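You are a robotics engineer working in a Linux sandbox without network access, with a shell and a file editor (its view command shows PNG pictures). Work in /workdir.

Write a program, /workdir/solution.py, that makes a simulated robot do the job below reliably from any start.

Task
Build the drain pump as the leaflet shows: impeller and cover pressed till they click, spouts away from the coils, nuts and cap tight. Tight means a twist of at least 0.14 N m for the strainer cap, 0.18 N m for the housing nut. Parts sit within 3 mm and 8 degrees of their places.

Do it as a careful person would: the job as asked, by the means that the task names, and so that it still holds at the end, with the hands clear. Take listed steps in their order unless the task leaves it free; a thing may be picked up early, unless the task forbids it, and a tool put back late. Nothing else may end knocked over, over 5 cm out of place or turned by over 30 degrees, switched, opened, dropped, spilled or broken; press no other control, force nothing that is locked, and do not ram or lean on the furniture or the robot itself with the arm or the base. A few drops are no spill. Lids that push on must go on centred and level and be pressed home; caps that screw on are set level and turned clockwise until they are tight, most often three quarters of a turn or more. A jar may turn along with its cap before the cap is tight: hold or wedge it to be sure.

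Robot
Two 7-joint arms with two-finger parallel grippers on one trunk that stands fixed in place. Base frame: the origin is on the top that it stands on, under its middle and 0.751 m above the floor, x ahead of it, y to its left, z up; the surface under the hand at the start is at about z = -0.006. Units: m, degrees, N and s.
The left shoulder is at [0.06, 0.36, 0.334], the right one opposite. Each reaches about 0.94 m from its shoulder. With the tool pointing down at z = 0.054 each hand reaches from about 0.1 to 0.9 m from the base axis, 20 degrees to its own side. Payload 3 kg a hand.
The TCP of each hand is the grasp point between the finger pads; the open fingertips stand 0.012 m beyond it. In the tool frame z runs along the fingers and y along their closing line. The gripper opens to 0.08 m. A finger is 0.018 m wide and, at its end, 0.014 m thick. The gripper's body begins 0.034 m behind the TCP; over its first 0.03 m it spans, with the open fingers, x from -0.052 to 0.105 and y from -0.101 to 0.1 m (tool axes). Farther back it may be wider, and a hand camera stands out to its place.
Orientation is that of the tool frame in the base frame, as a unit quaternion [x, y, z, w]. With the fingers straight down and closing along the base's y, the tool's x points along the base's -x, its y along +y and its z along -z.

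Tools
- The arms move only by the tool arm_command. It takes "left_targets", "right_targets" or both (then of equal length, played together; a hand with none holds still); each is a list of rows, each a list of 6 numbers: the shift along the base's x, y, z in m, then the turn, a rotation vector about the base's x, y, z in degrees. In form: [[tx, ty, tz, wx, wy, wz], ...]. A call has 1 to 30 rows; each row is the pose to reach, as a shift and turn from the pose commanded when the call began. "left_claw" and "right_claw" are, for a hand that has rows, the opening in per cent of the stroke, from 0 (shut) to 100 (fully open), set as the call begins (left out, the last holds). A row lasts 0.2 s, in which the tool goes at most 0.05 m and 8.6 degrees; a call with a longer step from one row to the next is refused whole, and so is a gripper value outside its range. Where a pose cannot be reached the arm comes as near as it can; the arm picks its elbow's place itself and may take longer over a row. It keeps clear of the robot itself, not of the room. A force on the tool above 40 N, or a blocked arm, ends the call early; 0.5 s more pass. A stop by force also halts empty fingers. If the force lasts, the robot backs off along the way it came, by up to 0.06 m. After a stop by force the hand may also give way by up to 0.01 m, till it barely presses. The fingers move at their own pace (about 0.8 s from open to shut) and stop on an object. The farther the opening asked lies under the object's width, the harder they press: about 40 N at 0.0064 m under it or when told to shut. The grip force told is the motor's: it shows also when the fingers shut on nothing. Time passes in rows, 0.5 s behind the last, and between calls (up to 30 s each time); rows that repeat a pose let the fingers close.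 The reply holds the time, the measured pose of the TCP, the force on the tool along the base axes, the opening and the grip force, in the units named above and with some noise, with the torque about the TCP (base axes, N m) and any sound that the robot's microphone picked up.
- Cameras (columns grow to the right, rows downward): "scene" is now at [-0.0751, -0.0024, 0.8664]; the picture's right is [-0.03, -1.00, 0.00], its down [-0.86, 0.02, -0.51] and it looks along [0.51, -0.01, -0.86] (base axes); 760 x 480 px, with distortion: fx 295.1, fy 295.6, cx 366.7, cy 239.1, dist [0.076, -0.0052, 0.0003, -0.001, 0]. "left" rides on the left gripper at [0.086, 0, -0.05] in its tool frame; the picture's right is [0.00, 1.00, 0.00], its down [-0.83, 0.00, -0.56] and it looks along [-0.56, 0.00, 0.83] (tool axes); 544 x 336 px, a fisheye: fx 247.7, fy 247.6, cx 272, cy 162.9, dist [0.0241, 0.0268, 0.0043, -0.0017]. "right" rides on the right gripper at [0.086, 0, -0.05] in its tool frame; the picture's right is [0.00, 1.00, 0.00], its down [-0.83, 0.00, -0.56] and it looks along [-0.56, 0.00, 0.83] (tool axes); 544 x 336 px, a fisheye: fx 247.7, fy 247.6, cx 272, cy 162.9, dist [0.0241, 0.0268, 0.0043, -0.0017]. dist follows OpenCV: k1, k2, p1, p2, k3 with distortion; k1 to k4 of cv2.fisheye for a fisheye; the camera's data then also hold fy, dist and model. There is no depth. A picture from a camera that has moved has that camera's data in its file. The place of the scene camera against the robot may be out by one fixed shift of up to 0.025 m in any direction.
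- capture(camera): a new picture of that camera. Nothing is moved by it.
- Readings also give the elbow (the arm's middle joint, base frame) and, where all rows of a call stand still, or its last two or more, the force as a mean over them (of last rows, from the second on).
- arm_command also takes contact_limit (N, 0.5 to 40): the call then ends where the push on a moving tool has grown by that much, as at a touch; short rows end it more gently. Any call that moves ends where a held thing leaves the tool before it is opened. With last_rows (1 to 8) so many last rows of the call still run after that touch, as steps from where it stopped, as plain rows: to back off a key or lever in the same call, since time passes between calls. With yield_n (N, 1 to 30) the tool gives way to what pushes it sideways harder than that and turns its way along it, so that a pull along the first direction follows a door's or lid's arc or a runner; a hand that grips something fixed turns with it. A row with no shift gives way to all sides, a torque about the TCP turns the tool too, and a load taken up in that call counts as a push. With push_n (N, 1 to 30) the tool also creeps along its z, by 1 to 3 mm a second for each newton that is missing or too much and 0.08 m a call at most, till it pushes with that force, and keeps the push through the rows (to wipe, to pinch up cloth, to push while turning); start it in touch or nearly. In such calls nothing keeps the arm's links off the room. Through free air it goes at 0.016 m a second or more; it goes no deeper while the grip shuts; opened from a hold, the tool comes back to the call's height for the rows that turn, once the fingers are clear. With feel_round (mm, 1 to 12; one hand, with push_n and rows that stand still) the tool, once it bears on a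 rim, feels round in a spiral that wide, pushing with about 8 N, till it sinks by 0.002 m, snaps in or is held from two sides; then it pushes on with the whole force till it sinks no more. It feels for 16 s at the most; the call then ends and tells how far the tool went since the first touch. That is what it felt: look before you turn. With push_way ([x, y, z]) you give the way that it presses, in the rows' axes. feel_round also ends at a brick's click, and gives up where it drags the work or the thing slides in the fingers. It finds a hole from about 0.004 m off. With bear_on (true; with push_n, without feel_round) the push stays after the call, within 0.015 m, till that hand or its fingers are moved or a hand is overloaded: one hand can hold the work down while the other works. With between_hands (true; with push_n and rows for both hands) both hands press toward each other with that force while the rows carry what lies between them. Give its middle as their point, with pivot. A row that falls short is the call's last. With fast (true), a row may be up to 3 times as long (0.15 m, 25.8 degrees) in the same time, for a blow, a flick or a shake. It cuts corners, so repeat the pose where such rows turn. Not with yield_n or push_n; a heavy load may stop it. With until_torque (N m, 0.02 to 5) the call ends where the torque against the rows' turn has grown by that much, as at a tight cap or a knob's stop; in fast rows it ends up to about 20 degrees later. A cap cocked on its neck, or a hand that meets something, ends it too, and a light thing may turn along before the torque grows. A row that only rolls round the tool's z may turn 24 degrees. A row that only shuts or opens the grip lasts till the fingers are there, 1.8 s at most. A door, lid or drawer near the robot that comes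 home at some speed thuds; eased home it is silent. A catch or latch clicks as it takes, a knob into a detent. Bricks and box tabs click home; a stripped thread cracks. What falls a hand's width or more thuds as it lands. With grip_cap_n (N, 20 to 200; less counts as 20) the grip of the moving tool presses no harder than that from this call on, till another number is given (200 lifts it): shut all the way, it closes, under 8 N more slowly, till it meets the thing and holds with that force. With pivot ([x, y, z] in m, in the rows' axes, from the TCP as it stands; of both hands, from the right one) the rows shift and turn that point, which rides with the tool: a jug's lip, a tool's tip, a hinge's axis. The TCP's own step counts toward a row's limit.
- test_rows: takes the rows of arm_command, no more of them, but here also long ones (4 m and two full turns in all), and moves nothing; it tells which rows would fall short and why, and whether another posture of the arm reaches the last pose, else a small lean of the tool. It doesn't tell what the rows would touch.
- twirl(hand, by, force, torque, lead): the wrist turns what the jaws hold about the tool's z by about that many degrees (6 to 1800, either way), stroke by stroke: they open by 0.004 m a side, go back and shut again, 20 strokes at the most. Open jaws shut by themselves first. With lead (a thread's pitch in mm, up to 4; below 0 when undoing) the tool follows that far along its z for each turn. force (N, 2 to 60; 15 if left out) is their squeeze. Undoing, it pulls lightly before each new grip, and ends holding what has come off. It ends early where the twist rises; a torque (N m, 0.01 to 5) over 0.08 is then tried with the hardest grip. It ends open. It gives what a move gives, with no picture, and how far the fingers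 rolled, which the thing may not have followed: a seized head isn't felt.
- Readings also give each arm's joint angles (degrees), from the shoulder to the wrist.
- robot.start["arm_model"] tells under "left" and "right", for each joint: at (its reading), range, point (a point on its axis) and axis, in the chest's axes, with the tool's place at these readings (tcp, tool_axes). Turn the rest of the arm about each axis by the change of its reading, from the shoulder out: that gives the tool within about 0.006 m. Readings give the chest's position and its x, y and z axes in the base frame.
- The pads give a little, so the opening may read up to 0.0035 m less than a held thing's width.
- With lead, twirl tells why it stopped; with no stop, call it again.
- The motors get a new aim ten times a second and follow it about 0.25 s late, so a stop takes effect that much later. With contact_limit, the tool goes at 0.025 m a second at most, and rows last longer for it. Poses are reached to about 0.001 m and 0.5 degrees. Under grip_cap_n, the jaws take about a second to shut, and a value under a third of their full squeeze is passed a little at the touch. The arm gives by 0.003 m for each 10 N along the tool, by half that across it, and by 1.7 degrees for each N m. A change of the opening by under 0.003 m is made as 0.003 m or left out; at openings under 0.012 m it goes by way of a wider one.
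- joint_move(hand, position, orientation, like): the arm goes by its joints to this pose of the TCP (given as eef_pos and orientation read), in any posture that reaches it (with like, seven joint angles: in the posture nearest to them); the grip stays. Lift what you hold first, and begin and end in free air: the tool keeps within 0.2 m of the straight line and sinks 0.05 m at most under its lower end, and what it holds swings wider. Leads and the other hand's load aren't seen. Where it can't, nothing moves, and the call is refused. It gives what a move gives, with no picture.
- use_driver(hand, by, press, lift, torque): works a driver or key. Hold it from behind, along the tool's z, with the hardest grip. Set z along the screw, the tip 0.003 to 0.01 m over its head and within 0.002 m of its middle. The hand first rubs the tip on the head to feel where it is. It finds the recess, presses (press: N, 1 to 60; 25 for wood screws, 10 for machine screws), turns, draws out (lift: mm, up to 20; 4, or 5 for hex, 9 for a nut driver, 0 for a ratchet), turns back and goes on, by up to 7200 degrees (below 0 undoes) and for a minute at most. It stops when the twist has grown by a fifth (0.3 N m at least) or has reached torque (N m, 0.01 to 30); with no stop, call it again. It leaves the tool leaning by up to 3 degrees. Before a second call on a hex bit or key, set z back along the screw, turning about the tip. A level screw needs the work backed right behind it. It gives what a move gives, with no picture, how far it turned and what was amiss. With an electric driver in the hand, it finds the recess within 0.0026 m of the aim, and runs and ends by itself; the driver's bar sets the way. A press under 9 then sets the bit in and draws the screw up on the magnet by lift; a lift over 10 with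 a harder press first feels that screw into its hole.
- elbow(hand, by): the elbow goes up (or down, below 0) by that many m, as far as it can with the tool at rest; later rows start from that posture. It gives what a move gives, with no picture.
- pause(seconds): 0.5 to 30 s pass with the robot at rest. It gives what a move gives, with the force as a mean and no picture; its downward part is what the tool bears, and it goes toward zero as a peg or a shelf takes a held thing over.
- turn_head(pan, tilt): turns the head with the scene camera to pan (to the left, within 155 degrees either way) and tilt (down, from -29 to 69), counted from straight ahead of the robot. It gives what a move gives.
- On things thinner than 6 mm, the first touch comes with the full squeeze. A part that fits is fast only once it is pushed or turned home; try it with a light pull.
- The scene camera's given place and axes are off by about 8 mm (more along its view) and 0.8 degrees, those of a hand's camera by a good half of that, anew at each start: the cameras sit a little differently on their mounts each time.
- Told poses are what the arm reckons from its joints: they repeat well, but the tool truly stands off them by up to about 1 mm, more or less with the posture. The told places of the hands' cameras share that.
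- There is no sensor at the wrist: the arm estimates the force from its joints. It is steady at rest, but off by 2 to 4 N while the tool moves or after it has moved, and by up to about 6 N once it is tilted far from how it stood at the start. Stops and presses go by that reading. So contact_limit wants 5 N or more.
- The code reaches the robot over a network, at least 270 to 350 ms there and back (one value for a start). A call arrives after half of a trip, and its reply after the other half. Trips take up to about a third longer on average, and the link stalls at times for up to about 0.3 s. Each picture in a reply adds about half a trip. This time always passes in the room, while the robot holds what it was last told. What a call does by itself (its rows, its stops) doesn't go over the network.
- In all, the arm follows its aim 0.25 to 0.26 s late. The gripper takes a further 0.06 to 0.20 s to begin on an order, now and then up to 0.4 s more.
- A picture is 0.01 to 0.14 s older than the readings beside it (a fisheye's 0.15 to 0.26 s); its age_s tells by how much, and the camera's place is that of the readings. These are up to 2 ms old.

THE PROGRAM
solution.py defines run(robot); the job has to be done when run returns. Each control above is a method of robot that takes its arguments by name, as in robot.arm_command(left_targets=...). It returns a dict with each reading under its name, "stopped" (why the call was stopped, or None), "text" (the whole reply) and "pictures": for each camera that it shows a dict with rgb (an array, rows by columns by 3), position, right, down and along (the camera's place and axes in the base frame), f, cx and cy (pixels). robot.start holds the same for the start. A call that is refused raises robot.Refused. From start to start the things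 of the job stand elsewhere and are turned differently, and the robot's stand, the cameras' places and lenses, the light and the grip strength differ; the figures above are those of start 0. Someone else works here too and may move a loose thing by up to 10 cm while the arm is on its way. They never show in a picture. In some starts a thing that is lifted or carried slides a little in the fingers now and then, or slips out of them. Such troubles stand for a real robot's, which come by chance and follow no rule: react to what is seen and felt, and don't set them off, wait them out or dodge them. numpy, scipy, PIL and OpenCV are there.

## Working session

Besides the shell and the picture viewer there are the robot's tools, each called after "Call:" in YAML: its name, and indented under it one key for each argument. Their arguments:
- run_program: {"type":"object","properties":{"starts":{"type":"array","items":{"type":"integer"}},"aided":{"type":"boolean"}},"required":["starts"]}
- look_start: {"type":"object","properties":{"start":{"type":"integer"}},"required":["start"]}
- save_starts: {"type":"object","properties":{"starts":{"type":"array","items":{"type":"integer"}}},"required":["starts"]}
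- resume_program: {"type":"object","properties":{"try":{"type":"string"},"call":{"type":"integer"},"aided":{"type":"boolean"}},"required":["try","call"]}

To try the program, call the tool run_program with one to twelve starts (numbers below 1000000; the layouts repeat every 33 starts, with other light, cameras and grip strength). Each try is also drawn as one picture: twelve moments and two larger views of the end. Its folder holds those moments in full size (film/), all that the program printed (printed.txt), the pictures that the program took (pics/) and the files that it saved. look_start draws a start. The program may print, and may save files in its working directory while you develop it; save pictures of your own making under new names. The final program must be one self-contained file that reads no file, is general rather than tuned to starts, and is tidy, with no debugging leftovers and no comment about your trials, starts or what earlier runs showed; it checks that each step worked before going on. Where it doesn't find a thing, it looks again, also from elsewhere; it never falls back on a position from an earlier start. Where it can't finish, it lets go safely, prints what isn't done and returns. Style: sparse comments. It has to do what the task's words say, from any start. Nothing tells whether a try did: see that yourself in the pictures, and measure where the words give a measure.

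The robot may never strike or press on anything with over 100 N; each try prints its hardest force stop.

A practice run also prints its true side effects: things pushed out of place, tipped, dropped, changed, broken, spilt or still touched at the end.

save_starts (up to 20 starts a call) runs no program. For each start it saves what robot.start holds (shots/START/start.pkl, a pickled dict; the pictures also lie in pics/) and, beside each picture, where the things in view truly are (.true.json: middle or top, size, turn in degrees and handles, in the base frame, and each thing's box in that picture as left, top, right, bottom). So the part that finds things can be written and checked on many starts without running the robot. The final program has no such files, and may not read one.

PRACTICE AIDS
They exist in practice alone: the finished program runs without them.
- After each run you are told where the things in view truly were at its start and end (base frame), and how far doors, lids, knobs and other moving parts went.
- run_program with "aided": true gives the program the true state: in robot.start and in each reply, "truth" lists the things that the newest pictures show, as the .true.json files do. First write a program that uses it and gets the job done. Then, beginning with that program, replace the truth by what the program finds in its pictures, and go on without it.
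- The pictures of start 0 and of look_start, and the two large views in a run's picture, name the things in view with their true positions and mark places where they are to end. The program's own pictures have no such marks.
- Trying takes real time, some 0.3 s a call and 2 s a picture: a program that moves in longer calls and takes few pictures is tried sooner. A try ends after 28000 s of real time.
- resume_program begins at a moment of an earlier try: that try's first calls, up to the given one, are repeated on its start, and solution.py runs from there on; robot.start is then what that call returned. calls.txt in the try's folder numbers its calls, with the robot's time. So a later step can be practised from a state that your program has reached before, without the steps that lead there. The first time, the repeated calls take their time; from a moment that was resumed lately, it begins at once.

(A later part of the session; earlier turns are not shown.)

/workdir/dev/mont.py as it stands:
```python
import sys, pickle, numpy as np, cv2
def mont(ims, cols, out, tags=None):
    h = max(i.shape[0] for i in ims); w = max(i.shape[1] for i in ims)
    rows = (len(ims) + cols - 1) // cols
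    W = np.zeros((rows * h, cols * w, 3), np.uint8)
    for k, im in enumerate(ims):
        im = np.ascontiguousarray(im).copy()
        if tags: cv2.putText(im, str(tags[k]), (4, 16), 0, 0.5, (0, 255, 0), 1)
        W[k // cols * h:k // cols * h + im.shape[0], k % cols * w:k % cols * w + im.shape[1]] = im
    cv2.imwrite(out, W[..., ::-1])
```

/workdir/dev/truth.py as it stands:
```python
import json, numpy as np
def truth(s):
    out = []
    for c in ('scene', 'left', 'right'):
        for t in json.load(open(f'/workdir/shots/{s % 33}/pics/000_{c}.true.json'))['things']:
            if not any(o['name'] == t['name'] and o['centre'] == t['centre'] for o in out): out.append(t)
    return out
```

View /workdir/v/a.png

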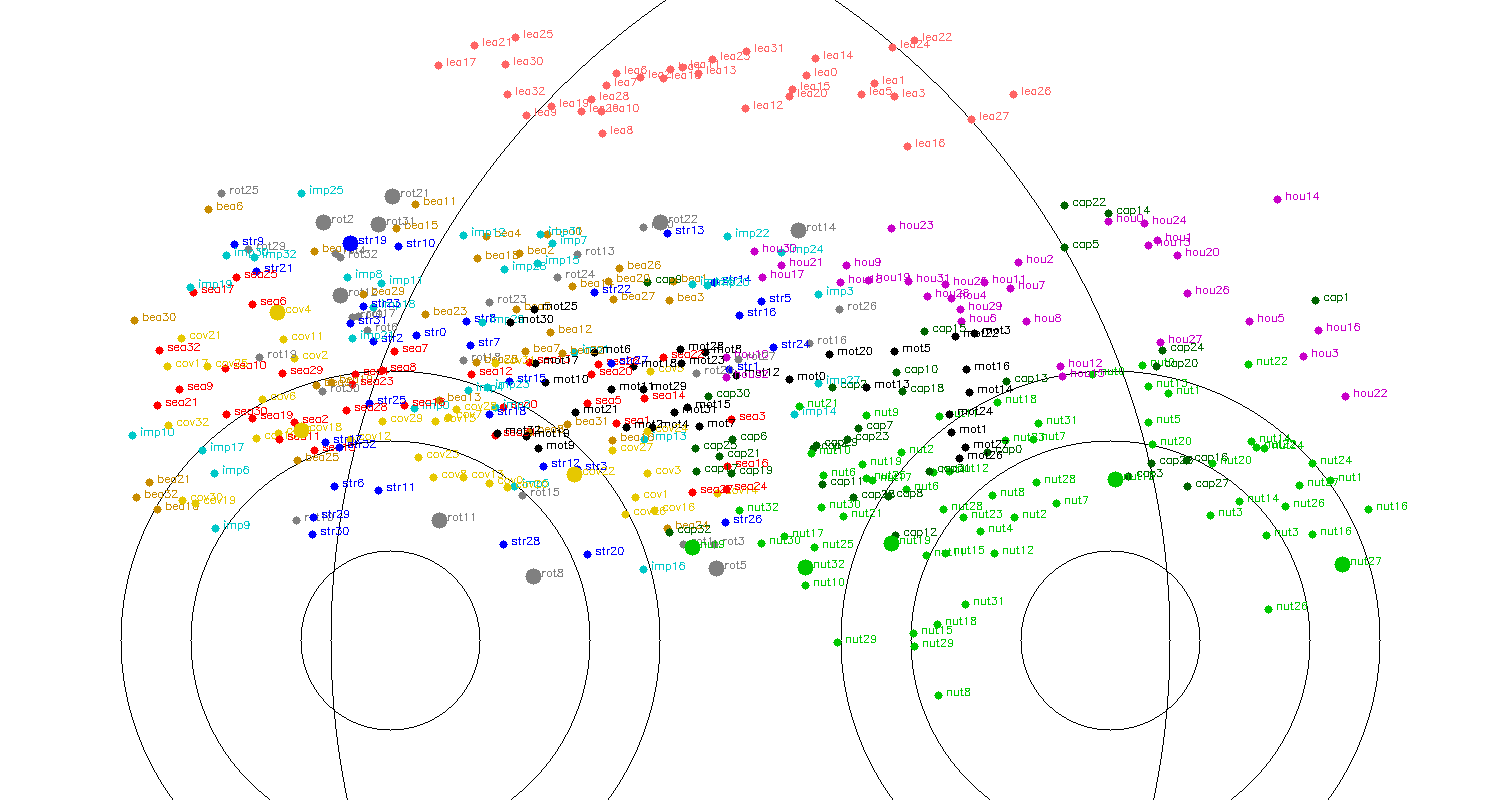

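```bash
cd /workdir; mkdir -p src; cat > src/a_geom.py <<'EOF'
"""Builds the drain pump of the leaflet: rotor, bearing, impeller, seal, housing, nuts, strainer, cap, cover.

Poses are 4 x 4 matrices in the base frame. Lengths are in metres unless marked MM, angles in degrees.
"""
import itertools

import cv2
import numpy as np
from scipy import ndimage
from scipy.spatial.transform import Rotation

MM = 0.001
X, Y, Z = np.eye(3)


# ---------------------------------------------------------------- geometry

def norm(v):
    return np.linalg.norm(v, axis=-1)


def unit(v):
    v = np.asarray(v, float)
    return v / (norm(v)[..., None] + 1e-12)


def shift(x=0.0, y=0.0, z=0.0):
    pose = np.eye(4)
    pose[:3, 3] = x, y, z
    return pose


def turn(axis, degrees=1.0):
    pose = np.eye(4)
    pose[:3, :3] = cv2.Rodrigues(np.radians(np.asarray(axis, float) * degrees))[0]
    return pose


def inverse(pose):
    back = np.eye(4)
    back[:3, :3] = pose[:3, :3].T
    back[:3, 3] = -pose[:3, 3] @ pose[:3, :3]
    return back


def apply(pose, points):
    return np.asarray(points) @ pose[:3, :3].T + pose[:3, 3]


def placed(pose, position):
    pose = pose.copy()
    pose[:3, 3] = position
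    return pose


def difference(a, b):
    """Shift and rotation vector, in base axes, that take pose a to pose b."""
    return np.r_[b[:3, 3] - a[:3, 3], Rotation.from_matrix(b[:3, :3] @ a[:3, :3].T).as_rotvec(degrees=True)]


def stepped(pose, step):
    return placed(turn(step[3:]) @ pose, pose[:3, 3] + step[:3])


def angle(a, b):
    return float(np.degrees(np.arccos(np.clip(unit(a) @ unit(b), -1, 1))))


def swing(a, b):
    """The shortest turn from direction a to direction b."""
    axis = np.cross(a, b)
    if norm(axis) < 1e-9:
        axis = np.cross(a, X if abs(a[0]) < 0.9 else Y)
    return turn(unit(axis), angle(a, b))


def heading(v):
    return float(np.degrees(np.arctan2(v[1], v[0])))


def tilt(pose):
    return angle(pose[:3, 2], Z)


def wrap(degrees, period=360.0):
    return (degrees + period / 2) % period - period / 2


HAND_DOWN = turn(Y, 180)


EOF
cat > src/b_kin.py <<'EOF'
# ---------------------------------------------------------------- kinematics

UPPER_ARM, FOREARM, ELBOW_OFFSET, WRIST_OFFSET, HAND_LENGTH = 0.316, 0.384, 0.0825, 0.088, 0.207
LINKS = [(0, 0, 0), (0, 0, -90), (0, UPPER_ARM, 90), (ELBOW_OFFSET, 0, 90), (-ELBOW_OFFSET, FOREARM, -90),
         (0, 0, 90), (WRIST_OFFSET, 0, 90)]
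LINK_POSES = [turn(X, twist) @ shift(along, 0, up) for along, up, twist in LINKS]


def dot(a, b):
    return (a * b).sum(-1)


class Chain:
    """Forward and inverse kinematics of one arm, for many postures at once."""

    def __init__(self, start, side):
        model = start["arm_model"][side]
        self.shoulder = np.add(model["point"][0], start["chest position"])
        self.low, self.high = np.array(model["range"]).T
        mirror = np.sign(model["axis"][0][2])
        self.signs = np.array([mirror, 1, mirror, -1, mirror, -1, mirror])
        self.zeros = np.array([0, 0, 0, 0, 0, 180.0, 180.0])

    def frames(self, postures):
        """Frames of the seven links and of the tool."""
        q = np.radians(np.atleast_2d(postures) * self.signs + self.zeros)
        joint = np.tile(np.eye(4), (len(q), 1, 1))
        pose, frames = shift(*self.shoulder), []
        for i, link in enumerate(LINK_POSES):
            joint[:, 0, 0] = joint[:, 1, 1] = np.cos(q[:, i])
            joint[:, 1, 0] = np.sin(q[:, i])
            joint[:, 0, 1] = -joint[:, 1, 0]
            pose = pose @ link @ joint
            frames.append(pose)
        return np.stack(frames + [pose @ shift(z=HAND_LENGTH)], axis=1)

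    def tool(self, posture):
        return self.frames(posture)[0, 7]

    def slack(self, postures):
        return np.minimum(postures - self.low, self.high - postures)

    def postures(self, pose):
        """Postures within the joint ranges that reach a tool pose, one per last joint angle and branch."""
        last = np.arange(self.low[6] + 2, self.high[6] - 2, 3.0) * self.signs[6] + self.zeros[6]
        q7, wrist, lean = (g.ravel() for g in np.meshgrid(np.radians(last), [1, -1], [1, -1]))
        z7 = pose[:3, 2]
        x6 = np.outer(np.cos(q7), pose[:3, 0]) - np.outer(np.sin(q7), pose[:3, 1])
        reach = pose[:3, 3] - HAND_LENGTH * z7 - WRIST_OFFSET * x6 - self.shoulder
        upper, fore = np.hypot(UPPER_ARM, ELBOW_OFFSET), np.hypot(FOREARM, ELBOW_OFFSET)
        kink = np.arctan(ELBOW_OFFSET / UPPER_ARM) + np.arctan(ELBOW_OFFSET / FOREARM)
        with np.errstate(invalid="ignore"):
            bend = np.pi + kink - np.arccos((upper ** 2 + fore ** 2 - dot(reach, reach)) / (2 * upper * fore))
            cos, sin = np.cos(bend), np.sin(bend)
            along = FOREARM + UPPER_ARM * cos + ELBOW_OFFSET * sin
            across = ELBOW_OFFSET * (cos - 1) - UPPER_ARM * sin
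            a, b = dot(reach, x6), -reach @ z7
            q6 = np.arctan2(a, b) + wrist * np.arccos(along / np.hypot(a, b))
        z5 = np.sin(q6)[:, None] * x6 - np.outer(np.cos(q6), z7)
        x5 = np.cos(q6)[:, None] * x6 + np.outer(np.sin(q6), z7)
        x4 = (reach - along[:, None] * z5) / across[:, None]
        z3 = cos[:, None] * z5 - sin[:, None] * x4
        x3 = sin[:, None] * z5 + cos[:, None] * x4
        q1 = np.arctan2(lean * z3[:, 1], lean * z3[:, 0])
        q2 = lean * np.arccos(np.clip(z3[:, 2], -1, 1))
        z2 = np.stack([-np.sin(q1), np.cos(q1), 0 * q1], axis=1)
        q3 = np.arctan2(dot(x3, z2), dot(x3, np.cross(z2, z3)))
        q5 = np.arctan2(dot(x5, np.cross(z5, x4)), dot(x5, x4))
        q = (np.degrees(np.stack([q1, q2, q3, -bend, q5, q6, q7], axis=1)) - self.zeros) * self.signs
        q = q[np.isfinite(q).all(1)]
        middle = (self.low + self.high) / 2
        q = middle + wrap(q - middle)
        return q[self.slack(q).min(1) > 1.5]

    def follow(self, posture, poses):
        """Postures that track a row of poses with the least joint motion, or None."""
        q, track = np.array(posture, float), []
        for pose in poses:
            for _ in range(12):
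                frames = self.frames(q)[0]
                error = difference(frames[7], pose)
                if norm(error[:3]) < 0.1 * MM and norm(error[3:]) < 0.05:
                    break
                axes = frames[:7, :3, 2]
                jacobian = np.c_[np.cross(axes, frames[7, :3, 3] - frames[:7, :3, 3]), axes].T
                eased = np.clip(self.slack(q) / 12, 0.05, 1)[:, None] * jacobian.T
                error[3:] = np.radians(error[3:])
                q = q + np.clip(np.degrees(eased @ np.linalg.solve(jacobian @ eased + 1e-5 * np.eye(6), error)), -8, 8)
            else:
                return None
            if self.slack(q).min() < 1:
                return None
            track.append(q)
        return np.array(track)


EOF
cat > dev/load.py <<'EOF'
import glob, pickle, sys, time
sys.path.insert(0, '/workdir/dev')
for _f in sorted(glob.glob('/workdir/src/*.py')): exec(compile(open(_f).read(), _f, 'exec'))
from mont import mont
from truth import truth
np.set_printoptions(precision=4, suppress=True, linewidth=170)
def quat_pose(st, h):
    T = np.eye(4); T[:3, :3] = Rotation.from_quat(st[h + '_orientation']).as_matrix(); T[:3, 3] = st[h + '_eef_pos']; return T
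def cam_pose(p):
    T = np.eye(4); T[:3, :3] = Rotation.from_matrix(np.c_[p['right'], p['down'], p['along']]).as_matrix(); T[:3, 3] = p['position']; return T
EOF
cat > /tmp/t.py <<'EOF'
exec(open('/workdir/dev/load.py').read())
st=pickle.load(open('shots/31/start.pkl','rb')); S=pickle.load(open('runs/004_start31/shots.pkl','rb'))
for h in ('left','right'):
    c=Chain(st,h); E=[];M=[];M2=[]
    for s in S:
        if s['cam']!=h: continue
        T=quat_pose(s['state'],h); q=np.array(s['state'][h+'_joint angles'])
        E.append(difference(T,c.tool(q))); M.append(difference(np.eye(4),inverse(T)@cam_pose(s)))
    print(h,np.mean(E,0),np.std(E,0)); print(np.mean(M,0)*[1e3,1e3,1e3,1,1,1],np.std(M,0)*[1e3,1e3,1e3,1,1,1]); print(turn(np.mean(M,0)[3:]))
    t=time.time(); P=c.postures(T); print(len(P),time.time()-t, abs(c.frames(P)[:,7]-T).max(), P[np.argmin(norm(P-q))],q)
for s in range(4):
    st=pickle.load(open(f'shots/{s}/start.pkl','rb'))
    for h in ('left','right'): print(difference(np.eye(4),inverse(quat_pose(st,h))@cam_pose(st['pictures'][h]))*[1e3,1e3,1e3,1,1,1],[st['pictures'][h][k] for k in('f','fy','cx','cy','dist')])
EOF
python /tmp/t.py
```

```text
left [-0.0002  0.     -0.0001 -0.0082  0.0059 -0.014 ] [0.0003 0.0004 0.0003 0.0547 0.0586 0.0774]
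[ 85.6971  -0.399  -51.8749 -26.8431 -26.7882  87.003 ] [0.2438 0.2999 0.2702 0.095  0.089  0.1243]
[[ 0.0013 -0.8267 -0.5627  0.    ]
 [ 1.      0.0009  0.0009  0.    ]
 [-0.0002 -0.5627  0.8267  0.    ]
 [ 0.      0.      0.      1.    ]]
233 0.0008382797241210938 2.3028454143592114e-15 [ -34.647   -38.9555   71.7381  156.86    121.6208   81.4158 -129.    ] [ -35.8  -41.6   72.9  157.2  122.9   83.6 -127.9]
right [-0.0001  0.     -0.0002 -0.0052  0.0104 -0.0153] [0.0003 0.0003 0.0003 0.0608 0.0594 0.0663]
[ 85.6505   1.0553 -51.8054 -26.7779 -26.8049  87.0194] [0.2663 0.2228 0.2346 0.0749 0.0804 0.0829]
[[ 0.0008 -0.827  -0.5622  0.    ]
 [ 1.      0.001  -0.      0.    ]
 [ 0.0006 -0.5622  0.827   0.    ]
 [ 0.      0.      0.      1.    ]]
4 0.0005953311920166016 8.326672684688674e-16 [ 86.5627 -92.8095 -79.8871 171.9767 -81.6041  91.197   12.    ] [ 133.     9.1 -111.5  149.2 -160.8  -33.   118.8]
[ 85.6     -0.3    -51.9    -26.85   -26.7391  87.0198] [247.7, 247.6, 272.0, 162.9, array([ 0.0241,  0.0268,  0.0043, -0.0017])]
[ 85.7      0.8    -51.7    -26.9181 -26.7798  86.968 ] [247.7, 247.6, 272.0, 162.9, array([ 0.0241,  0.0268,  0.0043, -0.0017])]
[ 85.7995  -0.3752 -51.7995 -26.8701 -26.7663  87.0159] [247.7, 247.6, 272.0, 162.9, array([ 0.0241,  0.0268,  0.0043, -0.0017])]
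[ 85.795    0.9751 -51.77   -26.764  -26.8     87.0223] [247.7, 247.6, 272.0, 162.9, array([ 0.0241,  0.0268,  0.0043, -0.0017])]
[ 85.2     -0.1    -50.6    -26.9285 -26.685   87.0725] [247.7, 247.6, 272.0, 162.9, array([ 0.0241,  0.0268,  0.0043, -0.0017])]
[ 85.3      1.     -51.9    -26.9044 -26.6766  87.1122] [247.7, 247.6, 272.0, 162.9, array([ 0.0241,  0.0268,  0.0043, -0.0017])]
[ 85.9     -0.3    -52.1    -26.802  -26.8265  87.1302] [247.7, 247.6, 272.0, 162.9, array([ 0.0241,  0.0268,  0.0043, -0.0017])]
[ 85.5      1.1    -51.8    -26.7706 -26.775   87.0912] [247.7, 247.6, 272.0, 162.9, array([ 0.0241,  0.0268,  0.0043, -0.0017])]
```

```bash
cd /workdir; cat > src/c_shapes.py <<'EOF'
# ---------------------------------------------------------------- shapes

EDGE_STEP = 2 * MM


class Box:
    """A block between two corners, in mm, with rounded edges."""

    def __init__(self, low, high, bevel=0.0, pose=np.eye(4), seen=True):
        low, high = np.minimum(low, high) * MM, np.maximum(low, high) * MM
        self.half, self.bevel, self.seen = (high - low) / 2, bevel * MM, seen
        self.pose = pose @ shift(*(low + high) / 2)

    def distance(self, points):
        out = np.abs(apply(inverse(self.pose), points)) - self.half + self.bevel
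        return norm(np.maximum(out, 0)) + np.minimum(out.max(-1), 0) - self.bevel

    def creases(self):
        """Rows of point, tangent and the normals of the two faces that meet there."""
        half, axes = self.half - self.bevel, np.eye(3)
        for i, s, t in itertools.product(range(3), (-1, 1), (-1, 1)):
            count = max(2, int(2 * half[i] / EDGE_STEP))
            one, two = s * axes[i - 1], t * axes[i - 2]
            points = np.outer((np.arange(count) + 0.5) / count * 2 - 1, axes[i]) * half + (one + two) * half
            yield np.stack(np.broadcast_arrays(points, axes[i], one, two), axis=1)

    def flanks(self, eye):
        return np.zeros((0, 3, 3))


class Drum:
    """A cylinder or tube about z, in mm, with rounded edges."""

    def __init__(self, radius, low, high, bore=0.0, bevel=0.0, pose=np.eye(4), seen=True):
        self.radius, self.bore, self.bevel, self.seen = radius * MM, bore * MM, bevel * MM, seen
        self.half = np.array([radius, radius, (high - low) / 2]) * MM
        self.pose = pose @ shift(z=(low + high) / 2 * MM)

    def distance(self, points):
        p = apply(inverse(self.pose), points)
        r = np.hypot(p[..., 0], p[..., 1])
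        side = (np.maximum(r - self.radius, self.bore - r) if self.bore else r - self.radius) + self.bevel
        end = np.abs(p[..., 2]) - self.half[2] + self.bevel
        return np.hypot(np.maximum(side, 0), np.maximum(end, 0)) + np.minimum(np.maximum(side, end), 0) - self.bevel

    def creases(self):
        for (radius, out), up in itertools.product(((self.radius, 1), (self.bore, -1)), (-1, 1)):
            if radius:
                a = np.linspace(0, 2 * np.pi, max(16, int(2 * np.pi * radius / EDGE_STEP)), endpoint=False)
                radial = np.c_[np.cos(a), np.sin(a), 0 * a]
                points = radial * (radius - out * self.bevel) + up * (self.half[2] - self.bevel) * Z
                yield np.stack(np.broadcast_arrays(points, np.cross(Z, radial), out * radial, up * Z), axis=1)

    def flanks(self, eye):
        """Rows of point, tangent and normal along the two lines where the wall turns away from the eye."""
        eye = apply(inverse(self.pose), eye)
        if norm(eye[:2]) < 1.2 * self.radius:
            return np.zeros((0, 3, 3))
        a = np.arctan2(eye[1], eye[0]) + np.arccos(self.radius / norm(eye[:2])) * np.array([-1, 1])
        count = max(1, int(2 * self.half[2] / EDGE_STEP))
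        rows = np.zeros((count, 2, 3, 3))
        rows[:, :, 2, 0], rows[:, :, 2, 1], rows[:, :, 1, 2] = np.cos(a), np.sin(a), 1
        rows[:, :, 0] = rows[:, :, 2] * self.radius
        rows[:, :, 0, 2] = ((np.arange(count)[:, None] + 0.5) / count * 2 - 1) * (self.half[2] - self.bevel)
        return carried(self.pose, rows.reshape(-1, 3, 3))


def carried(pose, rows):
    rows = rows @ pose[:3, :3].T
    rows[:, 0] += pose[:3, 3]
    return rows


class Shape:
    """A union of solids that knows its distance field and the edges it shows to an eye."""

    def __init__(self, *solids):
        self.solids = solids
        corners = np.array(list(itertools.product((-1, 1), repeat=3)))
        corners = np.concatenate([apply(s.pose, corners * s.half) for s in solids])
        self.low, self.high = corners.min(0), corners.max(0)
        self.middle, self.reach = (self.low + self.high) / 2, norm(self.high - self.low) / 2

    @functools.cached_property
    def creases(self):
        rows = [(carried(s.pose, r), s) for s in self.solids if s.seen for r in s.creases()]
        bevels = np.concatenate([np.full(len(r), s.bevel) for r, s in rows])[:, None]
        rows = np.concatenate([r for r, _ in rows])
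        corner = rows[:, 0] + bevels * (rows[:, 2] + rows[:, 3])
        filled = sum(self.distance(corner + 0.7 * MM * (s * rows[:, 2] + t * rows[:, 3])) < 0
                     for s, t in ((1, 1), (1, -1), (-1, 1)))
        real = (filled == 0) | (filled == 2)
        return rows[real], bevels[real]

    @functools.cached_property
    def points(self):
        rows = [(carried(s.pose, r), s.bevel) for s in self.solids for r in s.creases()]
        return np.concatenate([r[::3, 0] + bevel * (r[::3, 2] + r[::3, 3]) for r, bevel in rows])

    def distance(self, points):
        return np.min([s.distance(points) for s in self.solids], axis=0)

    def hides(self, points, eye):
        """Which of the points this shape hides from the eye."""
        way, length = unit(eye - points), norm(eye - points)
        with np.errstate(divide="ignore", invalid="ignore"):
            ends = np.stack([(self.low - points) / way, (self.high - points) / way])
        gone = np.maximum(np.nanmax(ends.min(0), axis=1), MM)
        leave = np.minimum(np.nanmin(ends.max(0), axis=1), length)
        hidden, live = np.zeros(len(points), bool), np.flatnonzero(gone < leave)
        probes = np.arange(6) * 1.5 * MM
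        while len(live):
            gaps = self.distance(points[live, None] + (gone[live, None] + probes)[..., None] * way[live, None])
            hidden[live] = gaps.min(1) < -0.15 * MM
            gone[live] += probes[-1] + np.maximum(gaps[:, -1], 1.5 * MM)
            live = live[~hidden[live] & (gone[live] < leave[live])]
        return hidden

    def edges(self, eye):
        """Visible edge points with their tangents, outward normals and whether they lie on an outline."""
        rows, bevels = self.creases
        facing = dot(rows[:, 2:], unit(eye - rows[:, :1]))
        front = facing.max(1) > 0
        rows, bevels, facing = rows[front], bevels[front], facing[front]
        outline = facing.min(1) <= 0
        mix = np.where(outline[:, None], np.abs(facing[:, ::-1]), 1.0)
        normals = unit((rows[:, 2:] * mix[..., None]).sum(1))
        rows = np.stack([rows[:, 0] + bevels * normals, rows[:, 1], normals], axis=1)
        distinct = outline | (facing.min(1) > 0.15)
        flanks = np.concatenate([s.flanks(eye) for s in self.solids if s.seen])
        rows, outline = np.r_[rows[distinct], flanks], np.r_[outline[distinct], np.ones(len(flanks), bool)]
        shown = ~self.hides(rows[:, 0], eye)
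        return rows[shown], outline[shown]


EOF
sed -i 's/^import itertools/import functools\nimport itertools/' src/a_geom.py
cat > src/e_vision.py <<'EOF'
# ---------------------------------------------------------------- pictures

def camera_pose(picture):
    pose = shift(*picture["position"])
    pose[:3, :3] = Rotation.from_matrix(np.c_[picture["right"], picture["down"], picture["along"]]).as_matrix()
    return pose


def sample(image, pixels):
    flat = np.asarray(pixels, np.float32).reshape(-1, pixels.shape[-2], 2)
    values = cv2.remap(image, flat, None, cv2.INTER_LINEAR, borderMode=cv2.BORDER_REPLICATE)
    return values.reshape(pixels.shape[:-1] + image.shape[2:])


class Camera:
    """A hand's fisheye: its lens, its place on the hand as told, and its place as measured."""

    def __init__(self, picture, told):
        self.focal = np.array([picture["f"], picture["fy"]])
        self.centre = np.array([picture["cx"], picture["cy"]]) + PIXEL_ORIGIN
        self.dist = np.r_[picture["dist"][::-1], 1.0]
        self.size = np.array(picture["rgb"].shape[1::-1])
        self.told = self.mount = told

    def pixels(self, points):
        r = np.hypot(points[..., 0], points[..., 1]) + 1e-12
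        theta = np.arctan2(r, points[..., 2])
        return (theta * np.polyval(self.dist, theta ** 2) / r)[..., None] * points[..., :2] * self.focal + self.centre

    def rays(self, pixels):
        flat = (np.asarray(pixels, float) - self.centre) / self.focal
        theta = r = norm(flat) + 1e-12
        for _ in range(8):
            theta = r / np.polyval(self.dist, theta ** 2)
        return np.concatenate([flat * (np.sin(theta) / r)[..., None], np.cos(theta)[..., None]], axis=-1)

    def covers(self, pixels):
        inside = (pixels > 4).all(-1) & (pixels < self.size - (5, 45)).all(-1)
        return inside & (norm(pixels - self.centre) < 1.08 * self.focal[0])


class View:
    """One picture of a hand camera."""

    def __init__(self, camera, picture, gap):
        self.camera, self.gap = camera, gap
        self.told = camera_pose(picture)
        self.image = cv2.GaussianBlur(picture["rgb"].astype(np.float32), (0, 0), 0.6)

    @property
    def tool(self):
        return self.told @ inverse(self.camera.told)

    @property
    def pose(self):
        return self.tool @ self.camera.mount

    def pixels(self, points):
        return self.camera.pixels(apply(inverse(self.pose), points))

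    def on_level(self, pixels, height):
        pose = self.pose
        rays = self.camera.rays(pixels) @ pose[:3, :3].T
        return pose[:3, 3] + rays * ((height - pose[2, 3]) / np.minimum(rays[..., 2:], -1e-3))

PIXEL_ORIGIN = 0.0

EOF
cat >> dev/load.py <<'EOF'
def told_mount(h):
    return placed(turn([-26.84, -26.79, 87.0] if h == 'left' else [-26.78, -26.80, 87.02]), np.array([85.7, -0.4, -51.85] if h == 'left' else [85.65, 1.05, -51.8]) * MM)
EOF
cat > dev/ba.py <<'EOF'
exec(open('/workdir/dev/load.py').read())
from scipy.optimize import least_squares
def ba(S, h, free_c=False):
    S=[s for s in S if s['cam']==h and s['tag'] in ('cal','motor')]
    cam=Camera(S[0],told_mount(h)); V=[View(cam,s,.08) for s in S]
    sift=cv2.SIFT_create(contrastThreshold=.02, enable_precise_upscale=True); F=[]
    for s in S:
        g=cv2.cvtColor(s['rgb'],cv2.COLOR_RGB2GRAY); m=np.zeros_like(g); m[:225,20:-20]=255
        k,d=sift.detectAndCompute(g,m); F.append((np.array([p.pt for p in k]),d))
    M=[]
    for i in range(len(S)):
        for j in range(i):
            mm=[(a.queryIdx,a.trainIdx) for a,b in cv2.BFMatcher().knnMatch(F[i][1],F[j][1],2) if a.distance<.7*b.distance]
            if len(mm)>15:
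                mm=np.array(mm); M.append((i,j,F[i][0][mm[:,0]],F[j][0][mm[:,1]]))
    def res(x):
        mt=stepped(cam.told,x[:6]*[MM,MM,MM,1,1,1]); o=[]
        for i,j,a,b in M:
            A,B=[stepped(V[k].tool,x[9+6*k:15+6*k]*[MM,MM,MM,1,1,1])@mt for k in (i,j)]
            g=lambda a:(a-x[6:8]-cam.centre)*(1+x[8]/100)+cam.centre
            ra,rb=cam.rays(g(a))@A[:3,:3].T,cam.rays(g(b))@B[:3,:3].T
            t=unit(B[:3,3]-A[:3,3]); o.append(dot(np.cross(ra,t),rb)/np.hypot(norm(np.cross(ra,t)),norm(np.cross(rb,t)))*248)
        o=np.concatenate(o)/.25
        return np.r_[np.sign(o)*np.sqrt(4*np.log1p(o*o/4)), (x[9:].reshape(-1,6)/[.4,.4,.4,.06,.06,.06]).ravel(), x[6:9]*(.01 if free_c else 1e3)]
    r=least_squares(res,np.zeros(9+6*len(S)),max_nfev=40)
    print(h,len(r.fun),r.x[:9],np.median(abs(r.fun))*.25,r.x[9:].reshape(-1,6).std(0)); print(' sd',np.sqrt(np.diag(np.linalg.inv(r.jac.T@r.jac)))[:9])
    return r.x[:6]
if __name__=='__main__':
    S=pickle.load(open(sys.argv[1],'rb'))
    for h in ('left','right'):
        ba(S,h); ba(S,h,True)
EOF
time python dev/ba.py runs/004_start31/shots.pkl
```

```text
left 2965 [ 8.8316 -2.6066 -5.1561 -0.4607 -0.3603 -0.2868 -0.     -0.     -0.    ] 0.20540899253820624 [0.2159 0.2818 0.2391 0.025  0.0357 0.0313]
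 sd [0.2508 0.1798 0.4819 0.028  0.037  0.049  0.001  0.001  0.001 ]
left 2965 [12.1201 -2.8725 -9.9119  0.0187 -0.657   0.1175 -2.8574  1.379  -1.4058] 0.21054335172254143 [0.2782 0.2752 0.3666 0.0172 0.0472 0.031 ]
 sd [0.3918 0.1978 0.6411 0.1155 0.1155 0.0871 0.6455 0.5353 0.1222]
right 4010 [-3.1271  4.6312  7.7903 -0.0152 -0.21   -0.2362  0.      0.     -0.0001] 0.22986845719457122 [0.1974 0.2186 0.3053 0.0648 0.0836 0.0529]
 sd [0.3648 0.2161 0.6507 0.0328 0.0397 0.0575 0.001  0.001  0.001 ]
right 4010 [ 1.757   5.6837  0.7007 -0.4272 -1.1348 -0.6216  3.2099  3.9391 -2.5799] 0.23560196463901145 [0.2709 0.2707 0.5475 0.0741 0.071  0.053 ]
 sd [0.5324 0.2379 0.8489 0.1143 0.154  0.091  0.605  0.7425 0.1888]
real	4m51.325s
user	5m10.173s
sys	0m0.978s
```

```bash
cd /workdir; cat >> dev/load.py <<'EOF'
def views31():
    S = pickle.load(open('/workdir/runs/004_start31/shots.pkl', 'rb'))
    cams = {h: Camera(S[0], told_mount(h)) for h in ('left', 'right')}
    for h, x in (('left', [8.83, -2.61, -5.16, -0.46, -0.36, -0.287]), ('right', [-3.13, 4.63, 7.79, -0.015, -0.21, -0.236])):
        cams[h].mount = stepped(cams[h].told, np.array(x) * [MM, MM, MM, 1, 1, 1])
    return S, cams, [View(cams[s['cam']], s, s['state'][s['cam'] + '_finger_gap']) for s in S]
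def ortho(v, pose, xr, yr, z, s=4, grid=10, gam=.6):
    gx, gy = np.meshgrid(np.arange(xr[0] * s, xr[1] * s) / s, np.arange(yr[1] * s, yr[0] * s, -1) / s)
    P = apply(pose, np.stack([gx, gy, 0 * gx + z], -1) * MM)
    im = (255 * (sample(v.image, v.pixels(P)) / 255) ** gam).astype(np.uint8)
    for x in range(-200, 200, grid):
        for y in range(-200, 200, grid):
            cv2.circle(im, (int((x - xr[0]) * s), int((yr[1] - y) * s)), 1 + (x % 50 == 0 and y % 50 == 0), (0, 255, 0) if x and y else (255, 0, 0), -1)
    return im
def overlay(v, items, size=400, pad=1.25, gam=.7, dots=True):
    sh, T = items[0]
    c = v.pixels(apply(T, sh.middle)); r = abs(v.pixels(apply(T, sh.points)) - c).max() * pad + 2; k = size / 2 / r
    M = np.array([[k, 0, size / 2 - k * c[0]], [0, k, size / 2 - k * c[1]]])
    im = (255 * (np.clip(cv2.warpAffine(v.image, M, (size, size), flags=cv2.INTER_CUBIC), 0, 255) / 255) ** gam).astype(np.uint8)
    for sh, T in items if dots else []:
        rows, ol = sh.edges(apply(inverse(T), v.pose[:3, 3]))
        for p, o in zip((v.pixels(apply(T, rows[:, 0])) - c) * k + size / 2, ol):
            cv2.circle(im, tuple(np.round(p * 4).astype(int)), 4, (0, 255, 0) if o else (255, 0, 255), -1, cv2.LINE_AA, 2)
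    return im[::-1, ::-1]
EOF
cat > /tmp/t.py <<'EOF'
exec(open('/workdir/dev/load.py').read())
S,cams,V=views31()
M=shift(.288,.076,0)@turn(Z,-2)
mont([ortho(V[16],M,(-95,95),(-75,75),58),ortho(V[16],M,(-95,95),(-75,75),40),ortho(V[14],M@turn(X,90),(-95,95),(-30,120),-17),ortho(V[10],M@turn(Z,-90)@turn(X,90),(-95,95),(-30,120),10)],2,'v/a.png')
EOF
python /tmp/t.py
```

```text
(no output)
```

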